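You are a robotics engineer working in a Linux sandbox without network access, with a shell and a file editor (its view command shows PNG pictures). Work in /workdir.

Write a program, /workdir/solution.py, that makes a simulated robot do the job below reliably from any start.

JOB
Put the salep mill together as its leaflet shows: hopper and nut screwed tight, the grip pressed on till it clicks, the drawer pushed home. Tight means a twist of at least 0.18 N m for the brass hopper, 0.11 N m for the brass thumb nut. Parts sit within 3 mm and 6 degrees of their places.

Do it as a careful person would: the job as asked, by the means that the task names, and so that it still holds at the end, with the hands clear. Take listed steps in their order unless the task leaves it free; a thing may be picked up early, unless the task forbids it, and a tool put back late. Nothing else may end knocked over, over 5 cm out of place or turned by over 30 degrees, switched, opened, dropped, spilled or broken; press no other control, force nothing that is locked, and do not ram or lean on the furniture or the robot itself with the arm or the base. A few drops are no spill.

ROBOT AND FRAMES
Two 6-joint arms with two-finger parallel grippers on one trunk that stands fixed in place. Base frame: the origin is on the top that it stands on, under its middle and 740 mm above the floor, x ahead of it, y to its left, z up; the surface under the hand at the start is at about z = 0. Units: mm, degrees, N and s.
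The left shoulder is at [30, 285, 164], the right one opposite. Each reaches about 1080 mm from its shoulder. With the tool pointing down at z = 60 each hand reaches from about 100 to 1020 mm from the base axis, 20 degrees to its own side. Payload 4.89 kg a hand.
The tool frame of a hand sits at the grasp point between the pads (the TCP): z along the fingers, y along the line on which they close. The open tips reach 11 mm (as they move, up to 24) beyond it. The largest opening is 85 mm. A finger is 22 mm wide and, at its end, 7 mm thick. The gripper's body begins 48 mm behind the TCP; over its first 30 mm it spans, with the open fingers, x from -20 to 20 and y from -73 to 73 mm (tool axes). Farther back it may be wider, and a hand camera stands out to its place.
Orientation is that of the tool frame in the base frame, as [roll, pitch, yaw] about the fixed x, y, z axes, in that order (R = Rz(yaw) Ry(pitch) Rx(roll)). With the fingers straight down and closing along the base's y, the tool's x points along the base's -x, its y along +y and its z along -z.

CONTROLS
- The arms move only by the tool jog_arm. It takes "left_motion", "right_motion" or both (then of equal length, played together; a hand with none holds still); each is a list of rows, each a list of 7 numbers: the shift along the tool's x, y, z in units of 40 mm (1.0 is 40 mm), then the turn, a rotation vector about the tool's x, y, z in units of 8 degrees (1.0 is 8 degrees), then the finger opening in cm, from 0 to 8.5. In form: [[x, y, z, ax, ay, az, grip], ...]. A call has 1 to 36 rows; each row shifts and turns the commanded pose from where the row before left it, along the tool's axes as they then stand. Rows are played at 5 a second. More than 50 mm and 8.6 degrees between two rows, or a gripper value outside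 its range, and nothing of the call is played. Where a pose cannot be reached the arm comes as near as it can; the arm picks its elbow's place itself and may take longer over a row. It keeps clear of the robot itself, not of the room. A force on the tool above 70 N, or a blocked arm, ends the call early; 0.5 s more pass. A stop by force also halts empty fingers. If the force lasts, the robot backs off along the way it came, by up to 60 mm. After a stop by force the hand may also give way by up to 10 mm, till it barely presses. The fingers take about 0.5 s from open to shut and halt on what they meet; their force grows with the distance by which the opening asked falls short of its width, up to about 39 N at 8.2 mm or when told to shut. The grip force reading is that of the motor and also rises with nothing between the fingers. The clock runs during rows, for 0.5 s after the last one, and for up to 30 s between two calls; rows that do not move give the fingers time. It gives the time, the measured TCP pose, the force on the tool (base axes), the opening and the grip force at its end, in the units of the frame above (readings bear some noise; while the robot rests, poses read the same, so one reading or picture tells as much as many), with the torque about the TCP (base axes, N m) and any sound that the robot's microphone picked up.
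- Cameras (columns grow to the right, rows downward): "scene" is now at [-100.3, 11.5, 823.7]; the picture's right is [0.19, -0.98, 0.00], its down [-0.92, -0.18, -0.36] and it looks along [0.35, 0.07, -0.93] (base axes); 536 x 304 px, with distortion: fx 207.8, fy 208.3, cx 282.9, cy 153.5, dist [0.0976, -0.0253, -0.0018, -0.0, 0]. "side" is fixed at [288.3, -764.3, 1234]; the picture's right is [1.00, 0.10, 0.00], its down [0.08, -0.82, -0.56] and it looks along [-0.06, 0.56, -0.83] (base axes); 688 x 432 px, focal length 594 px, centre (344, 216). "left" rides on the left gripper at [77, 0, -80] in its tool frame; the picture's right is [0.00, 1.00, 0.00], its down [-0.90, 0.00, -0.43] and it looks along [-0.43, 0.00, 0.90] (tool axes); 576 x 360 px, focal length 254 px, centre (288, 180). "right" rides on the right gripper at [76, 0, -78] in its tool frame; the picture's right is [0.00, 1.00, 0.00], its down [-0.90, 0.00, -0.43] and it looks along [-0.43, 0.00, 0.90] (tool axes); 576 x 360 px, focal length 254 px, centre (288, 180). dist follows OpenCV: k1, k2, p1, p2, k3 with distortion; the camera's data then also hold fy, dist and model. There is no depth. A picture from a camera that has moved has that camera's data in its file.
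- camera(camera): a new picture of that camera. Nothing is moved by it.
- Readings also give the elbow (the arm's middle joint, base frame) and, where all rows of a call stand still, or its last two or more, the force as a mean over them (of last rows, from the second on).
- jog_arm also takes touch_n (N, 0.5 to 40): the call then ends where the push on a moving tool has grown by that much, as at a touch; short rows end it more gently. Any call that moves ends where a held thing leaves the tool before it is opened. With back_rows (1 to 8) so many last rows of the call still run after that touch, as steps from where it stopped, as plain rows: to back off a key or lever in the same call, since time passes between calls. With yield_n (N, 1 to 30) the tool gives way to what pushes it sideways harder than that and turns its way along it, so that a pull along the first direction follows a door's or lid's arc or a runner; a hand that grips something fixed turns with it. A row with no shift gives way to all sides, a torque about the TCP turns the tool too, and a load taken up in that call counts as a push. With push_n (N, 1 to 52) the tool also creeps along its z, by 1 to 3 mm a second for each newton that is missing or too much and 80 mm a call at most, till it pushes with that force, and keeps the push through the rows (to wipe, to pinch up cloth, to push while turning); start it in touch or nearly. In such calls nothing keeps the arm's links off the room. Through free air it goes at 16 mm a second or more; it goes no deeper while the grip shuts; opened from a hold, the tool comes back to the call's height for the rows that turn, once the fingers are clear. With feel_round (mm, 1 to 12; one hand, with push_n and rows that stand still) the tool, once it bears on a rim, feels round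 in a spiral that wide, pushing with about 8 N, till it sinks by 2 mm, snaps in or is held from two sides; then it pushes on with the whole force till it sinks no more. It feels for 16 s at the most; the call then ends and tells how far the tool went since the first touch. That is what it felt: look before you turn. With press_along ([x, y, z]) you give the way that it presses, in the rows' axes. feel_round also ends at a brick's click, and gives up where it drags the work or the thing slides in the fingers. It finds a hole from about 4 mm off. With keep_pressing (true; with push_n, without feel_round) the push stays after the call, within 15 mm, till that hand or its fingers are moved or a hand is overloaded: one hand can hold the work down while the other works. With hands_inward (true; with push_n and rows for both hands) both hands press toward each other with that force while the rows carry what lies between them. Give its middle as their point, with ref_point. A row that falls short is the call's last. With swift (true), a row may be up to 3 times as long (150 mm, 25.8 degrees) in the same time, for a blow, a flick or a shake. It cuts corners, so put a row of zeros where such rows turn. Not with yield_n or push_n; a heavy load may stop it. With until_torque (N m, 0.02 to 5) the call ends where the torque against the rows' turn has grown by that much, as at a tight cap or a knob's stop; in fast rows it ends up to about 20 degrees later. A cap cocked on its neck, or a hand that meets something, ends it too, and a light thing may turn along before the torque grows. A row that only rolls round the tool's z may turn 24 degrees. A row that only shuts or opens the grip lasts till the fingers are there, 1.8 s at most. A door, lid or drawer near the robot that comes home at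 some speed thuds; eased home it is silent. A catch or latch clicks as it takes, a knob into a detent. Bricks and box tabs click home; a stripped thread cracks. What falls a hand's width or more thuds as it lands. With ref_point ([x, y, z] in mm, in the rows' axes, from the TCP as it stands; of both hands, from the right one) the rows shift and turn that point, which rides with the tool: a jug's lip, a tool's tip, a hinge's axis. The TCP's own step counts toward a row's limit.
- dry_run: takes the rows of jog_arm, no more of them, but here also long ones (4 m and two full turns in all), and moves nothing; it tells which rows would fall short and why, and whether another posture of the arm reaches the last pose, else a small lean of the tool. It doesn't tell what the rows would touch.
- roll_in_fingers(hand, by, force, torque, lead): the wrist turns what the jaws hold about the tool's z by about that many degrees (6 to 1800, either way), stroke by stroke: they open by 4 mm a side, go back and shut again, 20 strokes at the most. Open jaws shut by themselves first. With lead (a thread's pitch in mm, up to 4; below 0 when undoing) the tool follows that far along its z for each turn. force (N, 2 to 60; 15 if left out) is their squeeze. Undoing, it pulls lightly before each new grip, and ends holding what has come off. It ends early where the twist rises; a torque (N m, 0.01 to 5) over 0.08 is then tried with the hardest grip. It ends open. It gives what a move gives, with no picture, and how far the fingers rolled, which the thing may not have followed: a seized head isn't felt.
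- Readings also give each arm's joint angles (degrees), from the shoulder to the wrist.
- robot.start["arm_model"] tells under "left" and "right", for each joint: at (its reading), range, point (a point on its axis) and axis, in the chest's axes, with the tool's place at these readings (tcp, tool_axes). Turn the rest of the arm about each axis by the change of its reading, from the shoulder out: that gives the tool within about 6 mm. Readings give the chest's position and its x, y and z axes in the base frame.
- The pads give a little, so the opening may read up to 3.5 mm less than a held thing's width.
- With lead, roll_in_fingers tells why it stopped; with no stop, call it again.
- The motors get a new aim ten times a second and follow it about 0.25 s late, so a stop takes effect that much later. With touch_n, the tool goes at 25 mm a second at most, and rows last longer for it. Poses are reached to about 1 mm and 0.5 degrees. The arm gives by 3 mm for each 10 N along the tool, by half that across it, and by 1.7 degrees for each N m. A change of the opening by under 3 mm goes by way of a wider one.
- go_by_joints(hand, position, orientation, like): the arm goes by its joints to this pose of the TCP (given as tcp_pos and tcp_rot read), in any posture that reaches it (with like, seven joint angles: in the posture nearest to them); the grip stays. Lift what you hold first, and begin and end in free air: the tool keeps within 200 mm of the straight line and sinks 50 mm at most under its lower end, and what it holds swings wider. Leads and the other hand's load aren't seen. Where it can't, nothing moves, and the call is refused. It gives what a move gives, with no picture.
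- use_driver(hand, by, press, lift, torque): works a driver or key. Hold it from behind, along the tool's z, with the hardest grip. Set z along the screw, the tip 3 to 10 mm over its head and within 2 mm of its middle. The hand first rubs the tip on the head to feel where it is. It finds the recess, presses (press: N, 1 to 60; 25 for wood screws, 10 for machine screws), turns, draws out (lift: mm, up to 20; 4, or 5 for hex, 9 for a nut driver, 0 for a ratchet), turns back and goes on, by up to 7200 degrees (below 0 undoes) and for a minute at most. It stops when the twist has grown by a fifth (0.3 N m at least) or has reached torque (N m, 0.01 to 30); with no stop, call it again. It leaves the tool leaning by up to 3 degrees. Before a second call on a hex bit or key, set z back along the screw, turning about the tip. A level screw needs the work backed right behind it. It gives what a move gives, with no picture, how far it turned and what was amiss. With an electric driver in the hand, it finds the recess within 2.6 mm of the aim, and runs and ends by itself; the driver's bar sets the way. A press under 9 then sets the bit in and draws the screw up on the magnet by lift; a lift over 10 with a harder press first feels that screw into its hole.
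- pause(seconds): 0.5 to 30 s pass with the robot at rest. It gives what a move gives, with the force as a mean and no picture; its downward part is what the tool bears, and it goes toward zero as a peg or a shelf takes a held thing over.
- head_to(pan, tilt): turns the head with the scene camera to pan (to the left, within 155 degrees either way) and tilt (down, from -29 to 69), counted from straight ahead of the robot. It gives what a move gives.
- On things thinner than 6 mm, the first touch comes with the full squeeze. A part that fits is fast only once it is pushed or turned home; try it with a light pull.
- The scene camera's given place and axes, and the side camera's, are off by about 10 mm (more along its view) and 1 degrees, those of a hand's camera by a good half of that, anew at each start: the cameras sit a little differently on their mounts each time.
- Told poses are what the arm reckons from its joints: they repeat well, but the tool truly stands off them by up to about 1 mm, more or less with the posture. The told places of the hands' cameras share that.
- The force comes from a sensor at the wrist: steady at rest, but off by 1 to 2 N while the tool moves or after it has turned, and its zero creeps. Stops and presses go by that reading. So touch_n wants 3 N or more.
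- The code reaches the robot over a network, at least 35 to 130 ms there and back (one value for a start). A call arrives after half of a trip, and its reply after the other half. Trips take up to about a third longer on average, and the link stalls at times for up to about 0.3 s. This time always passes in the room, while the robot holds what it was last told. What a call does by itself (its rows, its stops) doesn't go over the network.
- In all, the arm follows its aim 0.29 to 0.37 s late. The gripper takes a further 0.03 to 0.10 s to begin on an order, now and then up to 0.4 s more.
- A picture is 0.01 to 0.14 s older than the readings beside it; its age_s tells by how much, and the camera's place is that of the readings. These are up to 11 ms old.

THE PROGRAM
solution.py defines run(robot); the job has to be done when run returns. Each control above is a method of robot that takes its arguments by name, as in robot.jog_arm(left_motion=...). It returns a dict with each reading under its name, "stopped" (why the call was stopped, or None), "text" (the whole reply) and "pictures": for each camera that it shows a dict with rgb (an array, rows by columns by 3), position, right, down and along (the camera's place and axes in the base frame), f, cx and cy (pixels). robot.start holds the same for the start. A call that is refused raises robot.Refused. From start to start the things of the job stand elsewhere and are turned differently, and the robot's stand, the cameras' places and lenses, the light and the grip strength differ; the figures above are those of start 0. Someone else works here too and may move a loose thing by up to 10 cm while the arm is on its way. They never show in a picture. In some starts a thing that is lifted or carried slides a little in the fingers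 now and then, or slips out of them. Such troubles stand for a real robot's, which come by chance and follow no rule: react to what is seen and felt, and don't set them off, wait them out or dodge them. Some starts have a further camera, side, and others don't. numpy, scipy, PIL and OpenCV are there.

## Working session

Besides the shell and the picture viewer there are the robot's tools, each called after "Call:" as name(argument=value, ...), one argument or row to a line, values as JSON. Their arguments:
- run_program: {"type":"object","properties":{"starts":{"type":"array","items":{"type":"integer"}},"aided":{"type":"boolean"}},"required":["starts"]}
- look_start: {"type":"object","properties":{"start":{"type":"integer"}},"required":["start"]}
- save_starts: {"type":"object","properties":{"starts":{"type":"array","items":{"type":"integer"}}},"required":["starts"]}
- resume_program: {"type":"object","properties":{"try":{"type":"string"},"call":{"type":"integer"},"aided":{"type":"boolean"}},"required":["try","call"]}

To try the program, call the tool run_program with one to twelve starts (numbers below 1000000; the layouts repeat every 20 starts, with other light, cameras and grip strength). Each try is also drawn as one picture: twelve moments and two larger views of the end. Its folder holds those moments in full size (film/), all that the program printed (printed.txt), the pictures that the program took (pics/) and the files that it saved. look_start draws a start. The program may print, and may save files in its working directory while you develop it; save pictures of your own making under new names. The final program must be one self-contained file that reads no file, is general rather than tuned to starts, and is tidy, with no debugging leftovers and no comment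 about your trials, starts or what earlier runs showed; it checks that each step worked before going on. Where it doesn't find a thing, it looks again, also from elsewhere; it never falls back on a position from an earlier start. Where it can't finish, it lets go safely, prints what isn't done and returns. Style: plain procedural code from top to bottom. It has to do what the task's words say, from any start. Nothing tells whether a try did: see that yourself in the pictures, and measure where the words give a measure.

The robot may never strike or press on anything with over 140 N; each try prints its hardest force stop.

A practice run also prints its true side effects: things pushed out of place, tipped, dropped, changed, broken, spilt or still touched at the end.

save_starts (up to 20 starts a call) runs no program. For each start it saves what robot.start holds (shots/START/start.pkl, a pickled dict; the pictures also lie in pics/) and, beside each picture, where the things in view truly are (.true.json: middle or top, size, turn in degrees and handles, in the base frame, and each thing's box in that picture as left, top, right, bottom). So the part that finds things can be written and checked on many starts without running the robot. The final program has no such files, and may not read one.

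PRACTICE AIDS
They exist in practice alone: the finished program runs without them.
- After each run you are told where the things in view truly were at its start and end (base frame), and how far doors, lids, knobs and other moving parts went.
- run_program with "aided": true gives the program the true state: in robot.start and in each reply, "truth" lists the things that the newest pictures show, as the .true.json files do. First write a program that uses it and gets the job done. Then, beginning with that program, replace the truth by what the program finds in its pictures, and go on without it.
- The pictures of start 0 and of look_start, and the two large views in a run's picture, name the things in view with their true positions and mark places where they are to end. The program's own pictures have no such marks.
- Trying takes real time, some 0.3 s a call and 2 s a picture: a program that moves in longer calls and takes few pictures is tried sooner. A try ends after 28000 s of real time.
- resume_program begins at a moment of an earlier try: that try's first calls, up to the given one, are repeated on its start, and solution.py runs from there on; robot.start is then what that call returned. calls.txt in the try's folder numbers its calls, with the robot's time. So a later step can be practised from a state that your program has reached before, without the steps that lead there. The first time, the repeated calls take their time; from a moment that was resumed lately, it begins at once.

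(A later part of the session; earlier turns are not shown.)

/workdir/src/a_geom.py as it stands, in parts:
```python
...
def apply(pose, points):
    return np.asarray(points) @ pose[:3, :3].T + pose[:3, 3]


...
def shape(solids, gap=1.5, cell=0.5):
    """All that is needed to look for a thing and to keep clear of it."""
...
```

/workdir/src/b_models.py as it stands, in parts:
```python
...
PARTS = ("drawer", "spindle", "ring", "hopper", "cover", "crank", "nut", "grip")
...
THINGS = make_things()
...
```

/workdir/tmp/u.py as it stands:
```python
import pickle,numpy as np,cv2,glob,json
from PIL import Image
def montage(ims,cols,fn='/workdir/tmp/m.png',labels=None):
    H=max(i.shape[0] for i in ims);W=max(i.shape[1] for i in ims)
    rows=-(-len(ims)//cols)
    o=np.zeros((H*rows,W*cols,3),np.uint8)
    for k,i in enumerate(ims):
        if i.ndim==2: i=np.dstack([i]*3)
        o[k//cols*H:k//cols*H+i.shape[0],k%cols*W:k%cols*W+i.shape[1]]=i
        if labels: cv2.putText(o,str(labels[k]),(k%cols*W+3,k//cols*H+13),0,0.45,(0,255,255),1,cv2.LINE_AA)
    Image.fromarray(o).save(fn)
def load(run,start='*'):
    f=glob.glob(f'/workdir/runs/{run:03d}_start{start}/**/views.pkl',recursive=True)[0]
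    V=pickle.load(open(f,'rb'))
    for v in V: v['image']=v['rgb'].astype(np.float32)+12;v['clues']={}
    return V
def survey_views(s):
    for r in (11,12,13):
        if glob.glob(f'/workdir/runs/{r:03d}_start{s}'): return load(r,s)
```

```bash
cd /workdir && cat tmp/cal.py tmp/front.py tmp/det.py; cat tmp/sum.py; python tmp/sum.py | head -60
```

```text
exec(open('/workdir/tmp/lib.py').read())
import time
def one(v,near=None):
    R=[fit('box',g,[v],[10,10,15,.5,.5,5],(10,7,5,3,2,2)) for g in guesses('box',stances_of('box',[(0,0,0)]),[v],[],near,3)]
    R=[(p,sc*colour_match('box',p,[v],[])) for p,sc in R]
    return max(R,key=lambda r:r[1],default=(None,0))
out={}
for s in range(int(sys.argv[1])):
    V=survey_views(s)[:16];t=time.time()
    for h in HANDS:
        mounts[h]=NOMINAL_MOUNT
        W=[v for v in V if v['hand']==h];B=tp(W[-1]['truth'],'box')
        R=[one(v) for v in W[1:5]]
        ok=[p is not None and np.linalg.norm((p-B)[:2,3])<25 for p,sc in R]
        b,sc=max(R,key=lambda r:r[1]);line=f"{sc:.2f}/{max([0]+[r[1] for r,o in zip(R,ok) if not o]):.2f} {(b-B)[:2,3].round()}"
        R=[one(v,(b[:3,3],50)) for v in W[5:]]
        A=np.vstack([np.c_[np.eye(3)[:,:2],-v['tool'][:3,:3]] for v in W[5:]]);x=np.linalg.lstsq(A,np.hstack([p[:3,3] for p,sc in R]),rcond=None)[0]
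        mounts[h]=shift(*x[2:])@mounts[h];b=shift(*x[:2])@turn(0,0,heading(R[1][0][:3,0]))
        b=b@turn(0,0,-90*round(heading((inv(B)@b)[:3,0])/90))
        b,sc=fit_mount(h,b,W[1:],(10,8,6,4,3,2,2,2))
        F=[fit('box',b@turn(0,0,a),W[1:],[.1]*6,(2,))[1] for a in(0,90,180,270)]
        line+=f" {min(r[1] for r in R):.2f} {sc[4:].min():.2f} {(b-B)[:2,3].round(1)} {np.round(np.array(F[1:])-F[0],2)}"
        print(s,line,end='\n' if h=='right' else ' | ')
    out[s]=dict(mounts)
pickle.dump(out,open('/workdir/tmp/mounts.pkl','wb'))
exec(open('/workdir/tmp/lib.py').read())
M=pickle.load(open('/workdir/tmp/mounts.pkl','rb'))
floor=np.mgrid[-24:25:8,-47:-34:4,23:24].reshape(3,-1).T.astype(float)
for s in range(20):
    V=survey_views(s)[:16];mounts.update(M[s]);B=tp(V[-1]['truth'],'box');line=''
    for a in (0,90,180,270):
        S=np.zeros(3)
        for v in V[1:8]+V[9:]:
            C=inv(camera_pose(v))@B@turn(0,0,a);p=floor[~hidden(THINGS['box'],floor,inv(C)[:3,3])]
            w,n=read_maps(v,clues(v)[1],WALNUT-1,apply(C,p));q=np.maximum(*[read_maps(v,clues(v)[1],m-1,apply(C,p))[0] for m in (PALE,STEEL)])
            S+=w.sum(),q.sum(),n.sum()
        line+=f' | {S[2]:3.0f} w{S[0]/(S[2]+5):.2f} p{S[1]/(S[2]+5):.2f}'
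    print(s,line)
exec(open('/workdir/tmp/lib.py').read())
import time
M=pickle.load(open('/workdir/tmp/mounts.pkl','rb'))
for s in map(int,sys.argv[1:]):
    V=survey_views(s)[:16];V=V[1:8]+V[9:];mounts.update(M[s]);T=V[-1]['truth'];world.clear();world['box']=tp(T,'box');line='';t=time.time()
    for n in ('leaflet',)+BOARDS+('hopper','cover','drawer','crank','grip','nut','spindle','ring'):
        near={'left board':(np.array([330,300]),250),'right board':(np.array([330,-250]),250),'leaflet':(np.array([600,0]),180)}.get(n)
        P,sc=locate(n,V,near)
        if P is None: line+=f' {n} NONE';continue
        world[n]=P;tr=T[NAMES[n]];e=np.linalg.norm(apply(P,CENTRE[n])-tr['centre'])
        dy=wrap(heading((inv(tp(T,n))@P)[:3,0]),180 if n=='ring' else 360) if n not in ROUND else 0
        line+=f" {n[:4]} {sc*100:.0f}"+(f"(!{e:.0f}mm y{dy:.0f} t{tilt(P):.0f}/{tr['tilt']})" if e>2.5 or abs(dy)>3 or abs(tilt(P)-tr['tilt'])>4 else '')
    print(s,line,f'{time.time()-t:.0f}s',flush=True)
    pickle.dump(dict(world),open(f'/workdir/tmp/world{s}.pkl','wb'))
import json,pickle,numpy as np
from PIL import Image
for s in range(20):
    d=pickle.load(open(f'shots/{s}/start.pkl','rb'))
    T={}
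    for c in d['pictures']:
        for t in json.load(open(f'shots/{s}/pics/000_{c}.true.json'))['things']: T[t['name']]=t
    print('==',s,d['left_tcp_pos'],d['right_tcp_pos'],d.get('head pan, tilt'),d['chest position'],list(d['pictures']),[ (p['rgb'].shape,p['f']) for p in d['pictures'].values()])
    for n,t in T.items(): print('   ',n,t['centre'],t['size'],t['yaw'],t['tilt'],t['foot_top_z'],{k:v for k,v in t.items() if k not in('name','centre','size','yaw','tilt','foot_top_z','box')} or '')
for c,cols in(('side',3),('scene',3)):
  for h in range(2):
    ims=[pickle.load(open(f'shots/{s}/start.pkl','rb'))['pictures'].get(c,{'rgb':np.zeros((10,10,3),np.uint8)})['rgb'] for s in range(h*10,h*10+10)]
    H=max(i.shape[0] for i in ims);W=max(i.shape[1] for i in ims)
    o=np.zeros((H*4,W*3,3),np.uint8)
    for k,i in enumerate(ims): o[k//3*H:k//3*H+i.shape[0],k%3*W:k%3*W+i.shape[1]]=i
    Image.fromarray(o).save(f'tmp/{c}{h}.png')
== 0 [531.2, 179.3, 358.3] [546.8, -347.8, 358.5] [10.9, 69.1] [-0.0, 0.0, 164.0] ['scene', 'right', 'left', 'side'] [((304, 536, 3), 207.8), ((360, 576, 3), 253.5), ((360, 576, 3), 253.5), ((432, 688, 3), 593.5)]
    mill box [289.0, -66.0, 40.0] [140.0, 140.0, 80.0] -98.0 0 [0.0, 80.0] 
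    powder drawer [182.0, 231.0, 26.0] [58.0, 108.0, 34.0] 117.0 8 [0.0, 51.0] 
    burr spindle [172.0, 145.0, 53.0] [29.0, 29.0, 106.0] -95.0 0 [0.0, 106.0] 
    ring burr [346.0, 95.0, 20.0] [48.0, 39.0, 20.0] -86.0 0 [10.0, 30.0] 
    hopper cover [132.0, -241.0, 11.0] [56.0, 56.0, 22.0] 105.0 0 [0.0, 22.0] 
    mill crank [148.0, -26.0, 13.0] [91.0, 22.0, 25.0] 29.0 0 [0.0, 25.0] 
    brass hopper [296.0, 282.0, 33.0] [56.0, 56.0, 55.0] 73.0 12 [-1.0, 67.0] 
    brass thumb nut [437.0, -54.0, 10.0] [25.0, 25.0, 20.0] -148.0 0 [0.0, 21.0] 
    wooden grip [394.0, -310.0, 26.0] [24.0, 24.0, 32.0] -18.0 0 [10.0, 43.0] 
    mill leaflet [575.0, -49.0, 133.0] [420.0, 193.0, 265.0] -90.0 0 [0.0, 265.0] 
    burr board [328.0, 158.0, 16.0] [200.0, 270.0, 32.0] -90.0 0 [0.0, 32.0] 
    crank board [296.0, -316.0, 16.0] [200.0, 270.0, 32.0] -96.0 0 [0.0, 32.0] 
== 1 [667.8, 379.6, 269.5] [542.8, -140.2, 344.9] None [-0.0, -0.0, 164.1] ['scene', 'right', 'left', 'side'] [((304, 536, 3), 413.3), ((360, 576, 3), 253.5), ((360, 576, 3), 253.5), ((432, 688, 3), 470.4)]
    mill box [412.0, 94.0, 40.0] [140.0, 140.0, 80.0] 88.0 0 [0.0, 80.0] 
    powder drawer [457.0, 487.0, 22.0] [58.0, 108.0, 34.0] 179.0 8 [-2.0, 46.0] 
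    burr spindle [219.0, 186.0, 53.0] [29.0, 29.0, 106.0] 146.0 0 [0.0, 106.0] 
    ring burr [475.0, 349.0, 20.0] [48.0, 39.0, 20.0] 127.0 0 [10.0, 30.0] 
    hopper cover [443.0, -107.0, 21.0] [56.0, 56.0, 22.0] 14.0 0 [10.0, 32.0] 
    mill crank [445.0, -275.0, 13.0] [91.0, 22.0, 25.0] -176.0 0 [0.0, 25.0] 
    brass hopper [270.0, 305.0, 38.0] [56.0, 56.0, 55.0] 133.0 0 [10.0, 65.0] 
    brass thumb nut [387.0, -188.0, 20.0] [25.0, 25.0, 20.0] 23.0 0 [10.0, 31.0] 
    wooden grip [367.0, -252.0, 16.0] [24.0, 24.0, 32.0] -117.0 0 [0.0, 33.0] 
    mill leaflet [623.0, 87.0, 133.0] [420.0, 193.0, 265.0] -90.0 0 [0.0, 265.0] 
    crank board [378.0, -122.0, 16.0] [200.0, 270.0, 32.0] -90.0 0 [0.0, 32.0] 
    burr board [372.0, 343.0, 16.0] [200.0, 270.0, 32.0] -88.0 0 [0.0, 32.0] 
== 2 [578.2, 384.4, 354.0] [464.8, -97.6, 360.3] None [-0.0, 0.2, 164.1] ['scene', 'right', 'left', 'side'] [((304, 536, 3), 274.7), ((360, 576, 3), 253.5), ((360, 576, 3), 253.5), ((432, 688, 3), 593.5)]
    mill box [229.0, -7.0, 40.0] [140.0, 140.0, 80.0] -32.0 0 [0.0, 80.0] 
    powder drawer [339.0, 303.0, 27.0] [58.0, 108.0, 34.0] 66.0 0 [10.0, 44.0] 
    burr spindle [224.0, 248.0, 53.0] [29.0, 29.0, 106.0] 66.0 0 [0.0, 106.0] 
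    ring burr [538.0, 270.0, 10.0] [48.0, 39.0, 20.0] 103.0 0 [0.0, 20.0] 
    hopper cover [417.0, -158.0, 21.0] [56.0, 56.0, 22.0] 145.0 0 [10.0, 32.0] 
    mill crank [386.0, -56.0, 13.0] [91.0, 22.0, 25.0] -112.0 0 [0.0, 25.0] 
    brass hopper [298.0, 188.0, 38.0] [56.0, 56.0, 55.0] 47.0 0 [10.0, 65.0] 
    brass thumb nut [222.0, -214.0, 10.0] [25.0, 25.0, 20.0] -6.0 0 [0.0, 21.0] 
    wooden grip [363.0, 64.0, 16.0] [24.0, 24.0, 32.0] -174.0 0 [0.0, 33.0] 
    mill leaflet [628.0, -20.0, 133.0] [420.0, 193.0, 265.0] -91.0 0 [0.0, 265.0] 
    crank board [370.0, -226.0, 16.0] [200.0, 270.0, 32.0] -88.0 0 [0.0, 32.0] 
    burr board [376.0, 210.0, 16.0] [200.0, 270.0, 32.0] -91.0 0 [0.0, 32.0] 
== 3 [522.6, 570.0, 282.4] [559.3, -50.5, 344.2] None [0.0, -0.0, 163.9] ['scene', 'right', 'left', 'side'] [((304, 536, 3), 412.7), ((360, 576, 3), 253.5), ((360, 576, 3), 253.5), ((432, 688, 3), 474.8)]
    mill box [260.0, 28.0, 40.0] [140.0, 140.0, 80.0] -176.0 0 [0.0, 80.0] 
    powder drawer [167.0, 264.0, 27.0] [58.0, 108.0, 34.0] 48.0 0 [10.0, 44.0] 
    burr spindle [197.0, 367.0, 63.0] [29.0, 29.0, 106.0] -36.0 0 [10.0, 116.0] 
    ring burr [415.0, 94.0, 10.0] [48.0, 39.0, 20.0] 34.0 0 [0.0, 20.0] 
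    hopper cover [394.0, -94.0, 21.0] [56.0, 56.0, 22.0] -105.0 0 [10.0, 32.0] 
    mill crank [235.0, -84.0, 23.0] [91.0, 22.0, 25.0] 174.0 0 [10.0, 35.0] 
    brass hopper [346.0, 428.0, 28.0] [56.0, 56.0, 55.0] -109.0 0 [0.0, 55.0] 
    brass thumb nut [315.0, -296.0, 10.0] [25.0, 25.0, 20.0] -148.0 0 [0.0, 21.0] 
    wooden grip [412.0, -8.0, 16.0] [24.0, 24.0, 32.0] 119.0 0 [0.0, 33.0] 
    mill leaflet [578.0, 50.0, 133.0] [420.0, 193.0, 265.0] -92.0 0 [0.0, 265.0] 
    crank board [328.0, -172.0, 16.0] [200.0, 270.0, 32.0] -90.0 0 [0.0, 32.0] 
    burr board [299.0, 301.0, 16.0] [200.0, 270.0, 32.0] -100.0 0 [0.0, 32.0] 
== 4 [540.8, 149.4, 352.0] [496.8, -261.8, 332.4] None [-0.1, -0.1, 164.1] ['scene', 'right', 'left', 'side'] [((304, 536, 3), 413.3), ((360, 576, 3), 253.5), ((360, 576, 3), 253.5), ((432, 688, 3), 572.4)]
    mill box [178.0, -4.0, 40.0] [140.0, 140.0, 80.0] 110.0 0 [0.0, 80.0] 
    powder drawer [192.0, 330.0, 28.0] [58.0, 108.0, 34.0] 2.0 11 [0.0, 55.0] 
    burr spindle [283.0, 147.0, 63.0] [29.0, 29.0, 106.0] 1.0 0 [10.0, 116.0] 
    ring burr [170.0, 202.0, 20.0] [48.0, 39.0, 20.0] 25.0 0 [10.0, 30.0] 
    hopper cover [123.0, -155.0, 16.0] [56.0, 56.0, 22.0] 65.0 14 [-3.0, 36.0] 
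    mill crank [245.0, -140.0, 23.0] [91.0, 22.0, 25.0] -155.0 0 [10.0, 35.0] 
    brass hopper [362.0, 21.0, 28.0] [56.0, 56.0, 55.0] 170.0 0 [0.0, 55.0] Traceback (most recent call last):
  File "/workdir/tmp/sum.py", line 9, in <module>
    for n,t in T.items(): print('   ',n,t['centre'],t['size'],t['yaw'],t['tilt'],t['foot_top_z'],{k:v for k,v in t.items() if k not in('name','centre','size','yaw','tilt','foot_top_z','box')} or '')
                          ~~~~~^^^^^^^^^^^^^^^^^^^^^^^^^^^^^^^^^^^^^^^^^^^^^^^^^^^^^^^^^^^^^^^^^^^^^^^^^^^^^^^^^^^^^^^^^^^^^^^^^^^^^^^^^^^^^^^^^^^^^^^^^^^^^^^^^^^^^^^^^^^^^^^^^^^^^^^^^^^^^^^^^^^^^^^
BrokenPipeError: [Errno 32] Broken pipe
```

```bash
cd /workdir && cat src/test4.py; wc src/test*.py; cat src/test7.py
```

```text
def hold_crank(o):
    jaws[o]=35
    g=W['box']@SEAT['crank']@turn(0,0,W['cy'])@shift(72,0,6)@turn(0,45,0)@DOWN@turn(0,0,180)@shift(0,0,-15)
    a=shift(0,0,80)@g@shift(0,0,-40)
    move(o,a,g@shift(0,0,-40),rest=1);look(o);move(o,g,pace=8,rest=1);look(o);set_jaws(o,0);say('holder',opening_of(o),force_on(o))
def run(robot):
    begin(robot);restore();W['box']=shift(303.1,-6.9,-.5)@turn(0,0,-135.8);W['cy']=60
    try:
        h='right'
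        for yaw in(-60,0,60):
            g=at((255,-256,37),yaw);a=shift(0,0,200)@g
            say(link['robot'].dry_run(left_motion=rows_between(aims['left'],a,40,900,90)+rows_between(a,g,40,20,90))['text'])
        pick(h,'nut',grasp(3,26,rel('nut',0)),26)
        travel(h,shift(400,-150,14)@turn(0,0,-108)@inv(held[h][1]),100);move(h,shift(0,0,-4)@aims[h],pace=2);release(h);travel(h,HOME[h]);link['robot'].camera(camera='side')
        W['cy']=TRUTH['mill crank']['yaw']-TRUTH['mill box']['yaw']
        h='left'
        pick(h,'nut',grasp(3,26,rel('nut',-60)),26)
        seat=free_seat(h,'nut',-90)
        over(h,seat,30,['hopper','cover']);hold_crank('right');lower(h,seat,16);press(h,6);look('right');look(h);link['robot'].camera(camera='side')
        for k in range(4):
            roll(h,by=1800,force=10,torque=0.05,lead=1);say(tell('nut'),tell('crank'),tell('spindle'))
            if link['readings']['stopped']: break
        curve(h,'nut',.16,2);release(h)
        for k in range(4):
            link['readings']=link['robot'].pause(seconds=2);say(link['readings']['left_wrist_torque'])
        travel(h,HOME[h])
        h='right';set_jaws(h,35);move(h,aims[h]@shift(0,0,-50));move(h,shift(0,0,60)@aims[h],HOME[h])
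        pick(h,'grip',grasp(8,24,rel('grip',0)),24)
        W['cy']=TRUTH['mill crank']['yaw']-TRUTH['mill box']['yaw']
        seat=shift(*apply(turn(0,0,W['cy']),[72,0,0])-[72,0,0])@free_seat(h,'grip',0)
        over(h,seat,40,['hopper','cover'])
        C,sc=fit('crank',W['box']@SEAT['crank']@turn(0,0,W['cy']),[look(h)],[1,1,.2,.2,.2,2]);say(brief(inv(W['box'])@C),sc)
        seat[:2,3]=apply(inv(W['box'])@C,[72,0,24])[:2]
        lower(h,seat,20)
        for f in (8,15,22,30,38): press(h,f);say(tell('grip'),tell('box'))
        release(h);travel(h,HOME[h])
    finally: dump()
   77   124  4354 src/test1.py
   42    73  2225 src/test2.py
   39    61  2333 src/test3.py
   37    58  2262 src/test4.py
   21    43  1034 src/test5.py
   35    71  2218 src/test6.py
   26    68  1529 src/test7.py
  277   498 15955 total
def tz(h): return link['readings'][h+'_wrist_torque'][2]
def rel():
    link['robot'].camera(camera='right');return f"nut-spindle {wrap(TRUTH[NAMES['nut']]['yaw']-TRUTH[NAMES['spindle']]['yaw'])} crank {TRUTH[NAMES['crank']]['yaw']} tilt {TRUTH[NAMES['crank']]['tilt']} z {TRUTH[NAMES['nut']]['foot_top_z']} box {TRUTH[NAMES['box']]['yaw']}"
def roll(h,**kw):
    r=link['readings']=link['robot'].roll_in_fingers(hand=h,**kw);aims[h]=tool_pose(h);jaws[h]=opening_of(h)
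    say('roll',kw,r['time_s'],r.get('fingers rolled'),r['stopped'],brief(tool_pose(h)),tz(h),rel())
def curve(h,limit,step,n):
    t0=tz(h);set_jaws(h,0);L=[]
    for i in range(n):
        jog(h,[[0,0,0,0,0,step/8,0]]+still_rows(h,2));L.append(round(tz(h)-t0,2))
        if 'heard' in link['readings']['text']: L.append([l for l in link['readings']['text'].split('\n') if 'heard' in l])
        if abs(tz(h)-t0)>limit: break
    t1=tz(h);set_jaws(h,36);say('curve',L,'drop on opening',round(t1-tz(h),2),rel())
def run(robot):
    link.update(robot=Spy(robot),readings=robot.start)
    for h in HANDS: aims[h]=tool_pose(h);jaws[h]=min(85,opening_of(h))
    try:
        h='left';set_jaws('right',26);say(rel())
        jog(h,[[0,0,0,0,0,-3,3.6]]*6)
        roll(h,by=720,force=10,torque=0.17,lead=1)
        jog(h,[[0,0,0,0,0,-3,3.6]]*2+[[0,0,0,0,0,0,3.6]]*3)
        curve(h,.16,1,16)
        roll(h,by=720,force=10,torque=0.22,lead=1)
        jog(h,[[0,0,0,0,0,-3,3.6]]*2+[[0,0,0,0,0,0,3.6]]*3)
        curve(h,.25,1,16);curve(h,.7,2,16)
    finally: dump()
```

View /workdir/start0/pics/000_side.png

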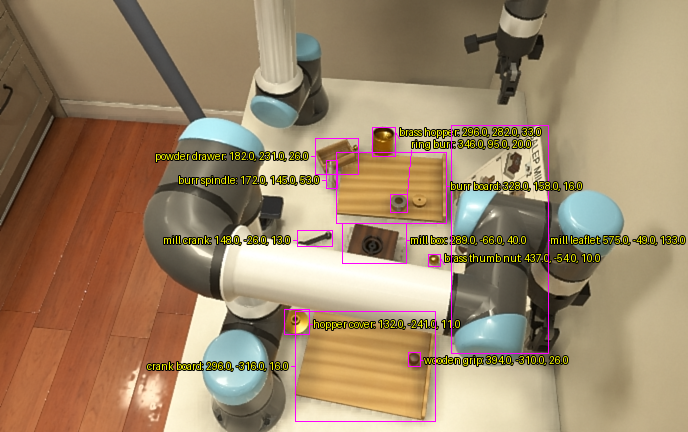

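```bash
cd /workdir && cat src/test1.py src/test2.py src/test3.py src/test6.py
```

```text
HOME={'left':shift(350,420,300)@DOWN,'right':shift(350,-420,300)@DOWN}
W={}
def at(p,yaw): return shift(*p)@turn(0,0,yaw)@DOWN
def travel(h,goal,z=260):
    a=aims[h].copy();a[2,3]=max(z,a[2,3]);b=goal.copy();b[2,3]=max(z,b[2,3])
    ya,yb=heading(-a[:3,0]),heading(-b[:3,0])
    move(h,a,at((a[:3,3]+b[:3,3])/2,(ya+yb)/2),b,goal,rest=1)
def begin(robot):
    link.update(robot=Spy(robot),readings=robot.start)
    for h in HANDS: aims[h]=tool_pose(h);jaws[h]=min(85,opening_of(h))
def calib(h):
    jaws[h]=30;V=[]
    for yaw,z in((-70,150),(0,200),(70,150)):
        b=true_pose('box');travel(h,at(b[:3,3]+[0,0,z],yaw)@shift(-20),z=200);V.append(look(h))
    W['box'],sc=fit_mount(h,true_pose('box'),V,(24,16,12,8,6,4,3,2,2))
    m=inv(NOMINAL_MOUNT)@mounts[h];say(h,'mount',m[:3,3].round(2).tolist(),rotvec(m).round(2).tolist(),sc,brief(W['box']),tell('box'))
def pick(h,n,G,width):
    P=true_pose(n);jaws[h]=min(85,width+14)
    travel(h,shift(0,0,45)@P@G);v=look(h)
    P,sc=fit(n,true_pose(n),[v],[2,2,.3,.3,.3,2]);say(n,brief(P),sc,tell(n))
    move(h,P@G,pace=12,rest=1);settle(h,P@G);T=tool_pose(h)
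    set_jaws(h,0);H=inv(T)@P
    move(h,shift(0,0,50)@aims[h],pace=12,rest=1);v=look(h)
    Q,sc=fit(n,v['tool']@H,[v],[1,1,.3,1,1,2]);H2=inv(v['tool'])@Q
    say('held',opening_of(h),brief(inv(H)@H2),sc);held[h]=(n,H2)
def over(h,seat,gap,others=()):
    n,H=held[h]
    travel(h,W['box']@shift(0,0,gap)@seat@inv(H),z=290);v=look(h)
    B,sc=fit('box',W['box'],[v],[2,2,.2,.1,.1,2],others=[(o,W['box']@SEAT[o]) for o in others]);say('box',brief(B),sc,tell('box'));W['box']=B
def goal(h,seat,gap): return W['box']@shift(0,0,gap)@seat@inv(held[h][1])
def where(h): return brief(inv(W['box'])@tool_pose(h)@held[h][1])+f' F {force_on(h)}'
def lower(h,seat,gap):
    move(h,goal(h,seat,gap),pace=8,rest=1);settle(h,goal(h,seat,gap),held[h][1][:3,3]);say('above',where(h))
    s=move(h,goal(h,seat,-2),pace=1.5,touch_n=5);say('down',where(h),s)
def release(h):
    n=held.pop(h)[0];set_jaws(h,opening_of(h)+10);aims[h]=tool_pose(h)
    move(h,shift(0,0,40)@aims[h],pace=12,rest=1);look(h);say(tell(n),tell('box'))
def press(h,f=12,**kw):
    s=jog(h,still_rows(h,6),push_n=f,**kw);aims[h]=tool_pose(h);say('press',where(h),s)
SEAT=dict(drawer=shift(0,-5,22),spindle=shift(0,0,58.7),ring=shift(0,0,70),hopper=shift(0,0,70),cover=shift(0,0,119),crank=shift(0,0,142.8),nut=shift(0,0,151.8),grip=shift(72,0,151.8))
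def grasp(z,width,yaw,x=0,y=0): return at((x,y,z+tip_reach(width)),yaw)
def rel(n,yaw): return yaw-heading(true_pose(n)[:3,0])
def free_seat(h,n,yaw):
    Q=inv(W['box'])@at((0,0,0),yaw)@held[h][1]
    return SEAT[n]@turn(0,0,heading(Q[:3,0]))
def do_drawer(h='left'):
    pick(h,'drawer',grasp(14,57,90,0,-26),57)
    over(h,shift(0,-100,1.8)@SEAT['drawer'],50)
    g=goal(h,shift(0,-100,1.8)@SEAT['drawer'],0);move(h,g,pace=10,rest=1);settle(h,g);say(where(h));look(h)
    s=move(h,goal(h,shift(0,-46,1.8)@SEAT['drawer'],0),pace=4,touch_n=5);say(where(h),s)
    release(h)
    jaws[h]=0;g=W['box']@grasp(31,0,90,0,-132)
    move(h,shift(0,0,45)@g,g,pace=12)
    s=move(h,W['box']@grasp(31,0,90,0,-74),pace=2,touch_n=4);say(brief(inv(W['box'])@tool_pose(h)),force_on(h),s)
    move(h,W['box']@grasp(31,0,90,0,-95),W['box']@grasp(90,0,90,0,-95),rest=1);look(h);say(tell('drawer'),tell('box'),brief(inv(true_pose('box'))@true_pose('drawer')))
def do_spindle(h='left'):
    y=wrap(rel('spindle',0))
    pick(h,'spindle',grasp(62,12,y),12)
    seat=SEAT['spindle']@turn(0,0,60*round(heading(free_seat(h,'spindle',0)[:3,0])/60))
    over(h,seat,35);lower(h,seat,14);press(h);release(h)
def do_ring(h='left'):
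    pick(h,'ring',grasp(11,39,-90),39)
    seat=SEAT['ring']@turn(0,0,180)
    over(h,seat,100,['spindle']);lower(h,seat,14);press(h);release(h)
def do_hopper(h='left'):
    pick(h,'hopper',grasp(30,58,rel('hopper',0)),58)
    seat=free_seat(h,'hopper',0)
    over(h,seat,100,['spindle','ring']);lower(h,seat,14);press(h,8)
    r=link['readings']=link['robot'].roll_in_fingers(hand=h,by=1080,force=20,torque=0.25,lead=2);aims[h]=tool_pose(h);say(where(h));release(h)
def run(robot):
    begin(robot)
    try:
        for h in HANDS: travel(h,HOME[h],360)
        calib('right');travel('right',HOME['right']);calib('left')
        do_drawer();do_spindle();do_ring();do_hopper()
        travel('left',HOME['left'])
    finally: dump()
def tz(h): return link['readings'][h+'_wrist_torque'][2]
def restore():
    mounts['left']=NOMINAL_MOUNT@shift(5.29,-2.7,-.24)@turn(-.06,1.04,.2)
    mounts['right']=NOMINAL_MOUNT@shift(-1.65,-2.29,11.56)@turn(.33,.04,.26)
    W['box']=shift(304.7,-8.5,-.4)@turn(0,0,-131.7)
def roll(h,**kw):
    r=link['readings']=link['robot'].roll_in_fingers(hand=h,**kw);aims[h]=tool_pose(h);jaws[h]=opening_of(h)
    say('roll',kw,r['time_s'],r.get('fingers rolled'),r['stopped'],[l for l in r['text'].split('\n') if 'stopped' in l],brief(tool_pose(h)),tz(h))
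def curve(h,n,limit,step):
    say('open',tz(h));set_jaws(h,0);t0=tz(h);say('shut',t0,force_on(h))
    for i in range(25):
        g=aims[h]@turn(0,0,step);jog(h,rows_between(aims[h],g,0)+still_rows(h,2));aims[h]=g
        say(i,round(heading(tool_pose(h)[:3,0]),1),tz(h),TRUTH[NAMES[n]]['yaw'],TRUTH['mill box']['yaw'])
        if abs(tz(h)-t0)>limit: break
    set_jaws(h,opening_of(h)+10);say('open',tz(h))
def do_cover(h='right'):
    pick(h,'cover',grasp(13.5,20,rel('cover',0)),20)
    seat=free_seat(h,'cover',0)
    over(h,seat,55,['hopper']);lower(h,seat,50);press(h,8);release(h)
def do_crank(h='right'):
    pick(h,'crank',grasp(1,11,180,18),11)
    seat=SEAT['crank']
    over(h,seat,35,['hopper','cover']);lower(h,seat,25);press(h,8);release(h)
def do_nut(h='right'):
    pick(h,'nut',grasp(3,26,rel('nut',0)),26)
    seat=free_seat(h,'nut',0)
    over(h,seat,30,['hopper','cover','crank']);lower(h,seat,16);press(h,6)
    roll(h,by=1800,force=10,torque=0.05,lead=1);say(tell('nut'),tell('crank'));curve(h,'nut',.16,2);release(h)
def do_grip(h='right'):
    pick(h,'grip',grasp(8,24,rel('grip',0)),24)
    seat=free_seat(h,'grip',0)
    over(h,seat,30,['hopper','cover','crank']);lower(h,seat,20)
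    for f in (8,15,22,30): press(h,f);say(tell('grip'),tell('box'))
    release(h)
def run(robot):
    begin(robot);restore()
    try:
        h='left';jaws[h]=0;held[h]=('hopper',inv(tool_pose(h))@shift(304.7,-8.5,74.4))
        roll(h,by=1080,force=10,torque=0.07,lead=2);say(tell('hopper'),tell('box'))
        curve(h,'hopper',0.3,2);release(h);travel(h,HOME[h])
        do_cover();do_crank();do_nut();do_grip();travel('right',HOME['right'])
    finally: dump()
def hold_crank(o):
    jaws[o]=35
    g=W['box']@SEAT['crank']@turn(0,0,W['cy'])@shift(72,0,6)@turn(0,45,0)@DOWN@turn(0,0,180)@shift(0,0,-15)
    a=shift(0,0,80)@g@shift(0,0,-40)
    say(link['robot'].dry_run(**{o+'_motion':rows_between(aims[o],a,35,500,90)+rows_between(a,g,35,500,90)}))
    move(o,a,g@shift(0,0,-40),rest=1);look(o);move(o,g,pace=8,rest=1);look(o);set_jaws(o,0);say('holder',opening_of(o),force_on(o))
def run(robot):
    begin(robot);restore();W['box']=shift(303.1,-6.9,-.5)@turn(0,0,-135.8);W['cy']=60
    try:
        h='right'
        pick(h,'crank',grasp(1,22,180,-1),16)
        seat=SEAT['crank']@turn(0,0,W['cy']+20)
        over(h,seat,35,['hopper','cover']);say(tell('spindle'));lower(h,seat,25);press(h,4)
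        for k in range(7):
            g=aims[h]@turn(0,0,4);jog(h,rows_between(aims[h],g,0,spin=1),push_n=4);aims[h]=tool_pose(h);say(where(h),tell('spindle'))
        press(h,12);release(h);travel(h,HOME[h])
        W['cy']=TRUTH['mill crank']['yaw']-TRUTH['mill box']['yaw']
        h='left'
        pick(h,'nut',grasp(3,26,rel('nut',-60)),26)
        seat=free_seat(h,'nut',-90)
        over(h,seat,30,['hopper','cover']);hold_crank('right');lower(h,seat,16);press(h,6);look('right');look(h);link['robot'].camera(camera='side')
        for k in range(4):
            roll(h,by=1800,force=10,torque=0.05,lead=1);say(tell('nut'),tell('crank'),tell('spindle'))
            if link['readings']['stopped']: break
        curve(h,'nut',.16,2);release(h)
        for k in range(4):
            link['readings']=link['robot'].pause(seconds=2);say(link['readings']['left_wrist_torque'])
        travel(h,HOME[h])
        h='right';set_jaws(h,35);move(h,aims[h]@shift(0,0,-50));move(h,shift(0,0,60)@aims[h],HOME[h])
        pick(h,'grip',grasp(8,24,rel('grip',0)),24)
        W['cy']=TRUTH['mill crank']['yaw']-TRUTH['mill box']['yaw']
        seat=shift(*apply(turn(0,0,W['cy']),[72,0,0])-[72,0,0])@free_seat(h,'grip',0)
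        over(h,seat,40,['hopper','cover'])
        C,sc=fit('crank',W['box']@SEAT['crank']@turn(0,0,W['cy']),[look(h)],[1,1,.2,.2,.2,2]);say(brief(inv(W['box'])@C),sc)
        seat[:2,3]=apply(inv(W['box'])@C,[72,0,24])[:2]
        lower(h,seat,20)
        for f in (8,15,22,30,38): press(h,f);say(tell('grip'),tell('box'))
        release(h);travel(h,HOME[h])
    finally: dump()
HOME={'left':shift(330,480,330)@DOWN,'right':shift(330,-480,330)@DOWN}
def at(p,yaw): return shift(*p)@turn(0,0,yaw)@DOWN
def travel(h,goal,z=0):
    a=aims[h].copy();a[2,3]=max(z,a[2,3]);b=goal.copy();b[2,3]=max(z,b[2,3])
    ya,yb=heading(-a[:3,0]),heading(-b[:3,0])
    move(h,a,at((a[:3,3]+b[:3,3])/2,(ya+yb)/2),b,goal,rest=1)
def begin(robot):
    link.update(robot=Spy(robot),readings=robot.start)
    for h in HANDS: aims[h]=tool_pose(h);jaws[h]=min(85,opening_of(h))
def run(robot):
    begin(robot)
    try:
        for h in HANDS: jaws[h]=30;travel(h,HOME[h],360)
        for h,s in (('right',-1),('left',1)):
            for p,yaw in(((440,330,310),60),((330,200,280),125),((270,300,280),0),((240,60,280),-10),((420,200,310),-110)):
                travel(h,at((p[0],s*p[1],p[2]),s*yaw));look(h)
            b=true_pose('box')
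            for yaw,z,dy in((-70,150,60),(0,200,0),(70,150,-60)):
                travel(h,at(b[:3,3]+[0,0,z],s*yaw)@shift(-20,s*dy));look(h)
            travel(h,HOME[h],250)
        if abs(true_pose('box')[0,3]-300)<60 and abs(wrap(TRUTH['mill box']['yaw']+130))<15:
            # photograph the right gripper with the left camera
            travel('right',at((330,-200,200),0))
            g=shift(330,110,330)@turn(0,0,-90)@DOWN@turn(0,-60,0)
            travel('left',at((330,110,330),-90));jaws['left']=85;move('left',g,rest=2)
            for yaw,o in((0,85),(90,85),(90,40),(90,0),(-90,20)):
                jaws['right']=o;travel('right',at((330,-200,200),yaw));set_jaws('right',o);look('left');VIEWS[-1]['other']=tool_pose('right'),opening_of('right')
            move('left',at((330,110,330),-90));travel('left',HOME['left'])
            h='right';look(h);b=true_pose('box');y=wrap(heading(b[:3,0]),180);jaws[h]=65
            travel(h,at(b[:3,3]+[0,0,150],y),200);look(h);b=true_pose('box')
            travel(h,at(b[:3,3]+[0,0,72+tip_reach(48)],y),150);set_jaws(h,0)
            move(h,shift(0,0,45)@aims[h],pace=8,rest=3);look(h);say(force_on(h),tell('box'))
            move(h,at(aims[h][:3,3],y-90),rest=2)
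            say(move(h,shift(0,0,-48)@aims[h],pace=3,touch_n=8));set_jaws(h,65);move(h,shift(0,0,100)@aims[h]);look(h);say(tell('box'))
    finally: dump()
```

```bash
cd /workdir && cat > tmp/plot.py <<'E'
exec(open('/workdir/tmp/lib.py').read())
COL={1:(120,60,30),2:(220,180,120),3:(230,180,0),4:(120,120,140),5:(30,30,30),6:(200,220,255)}
def draw(Wd,extra=(),k=.36):
    im=np.full((int(800*k),int(1100*k),3),255,np.uint8)
    px=lambda p:(((580-p[...,1])*k).astype(int),((760-p[...,0])*k).astype(int))
    for n in ('leaflet',)+BOARDS+('box',)+PARTS:
        if n not in Wd: continue
        p=apply(Wd[n],THINGS[n]['skin']);o=np.argsort(p[:,2]);u,v=px(p[o]);ok=(u>=0)&(u<im.shape[1])&(v>=0)&(v<im.shape[0])
        im[v[ok],u[ok]]=np.array([COL.get(i,(0,0,0)) for i in range(7)])[THINGS[n]['stuff'][o][ok]]
    c=apply(Wd['box'],[[-30,-70,0],[-30,-165,0],[30,-165,0],[30,-70,0]]);cv2.polylines(im,[np.c_[px(c)]],False,(255,0,0))
    for p,r in(((60,420),75),((60,-420),75),((0,0),45)): cv2.circle(im,tuple(int(a) for a in px(np.array(p))),int(r*k),(0,0,255))
    for p in extra:
        u,v=px(p);ok=(u>=0)&(u<im.shape[1])&(v>=0)&(v<im.shape[0]);im[v[ok],u[ok]]=(0,160,0)
    cv2.rectangle(im,(0,0),(im.shape[1]-1,im.shape[0]-1),(0,0,0))
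    return im
if __name__=='__main__':
    montage([draw(pickle.load(open(f'/workdir/tmp/world{s}.pkl','rb'))) for s in range(20)],4,labels=list(range(20)))
E
python tmp/plot.py; python - <<'E'
import pickle,numpy as np
d=pickle.load(open('/workdir/shots/0/start.pkl','rb'))
print([k for k in d]);import pprint;pprint.pprint(d['arm_model']['left'],width=200,compact=True)
E
```

```text
['stopped', 'text', 'time_s', 'left_tcp_pos', 'left_tcp_rot', 'left_ft_force', 'left_wrist_torque', 'left_opening', 'left_finger_force', 'left_joint angles', 'left_elbow', 'right_tcp_pos', 'right_tcp_rot', 'right_ft_force', 'right_wrist_torque', 'right_opening', 'right_finger_force', 'right_joint angles', 'right_elbow', 'chest position', 'chest axes', 'head pan, tilt', 'pictures', 'arm_model']
{'at': [12.34, 2.72, 0.0, 85.58, 88.29, 89.95, 12.36],
 'axis': [[0.0, 0.0, -1.0], [0.2138, 0.9769, 0.0], [0.0, 0.0, 0.0], [0.2138, 0.9769, 0.0], [-0.2138, -0.9769, 0.0], [0.9769, -0.2138, -0.0002], [0.0004, 0.0008, 1.0]],
 'point': [[60.0, 420.0, 0.0], [30.5, 285.2, 0.0], [30.5, 285.2, 0.0], [78.2, 408.8, 424.6], [461.0, 325.1, 436.2], [433.9, 201.0, 436.2], [531.5, 179.6, 336.1]],
 'range': [[-170.0, 170.0], [-95.0, 112.0], [0.0, 0.0], [2.0, 164.0], [-66.0, 273.0], [-170.0, 170.0], [-175.0, 175.0]],
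 'slides': [False, False, False, False, False, False, False],
 'tcp': [531.4, 179.4, 194.1],
 'tool_axes': [[-1.0, -0.0002, 0.0004], [-0.0002, 1.0, -0.0008], [-0.0004, -0.0008, -1.0]]}
```

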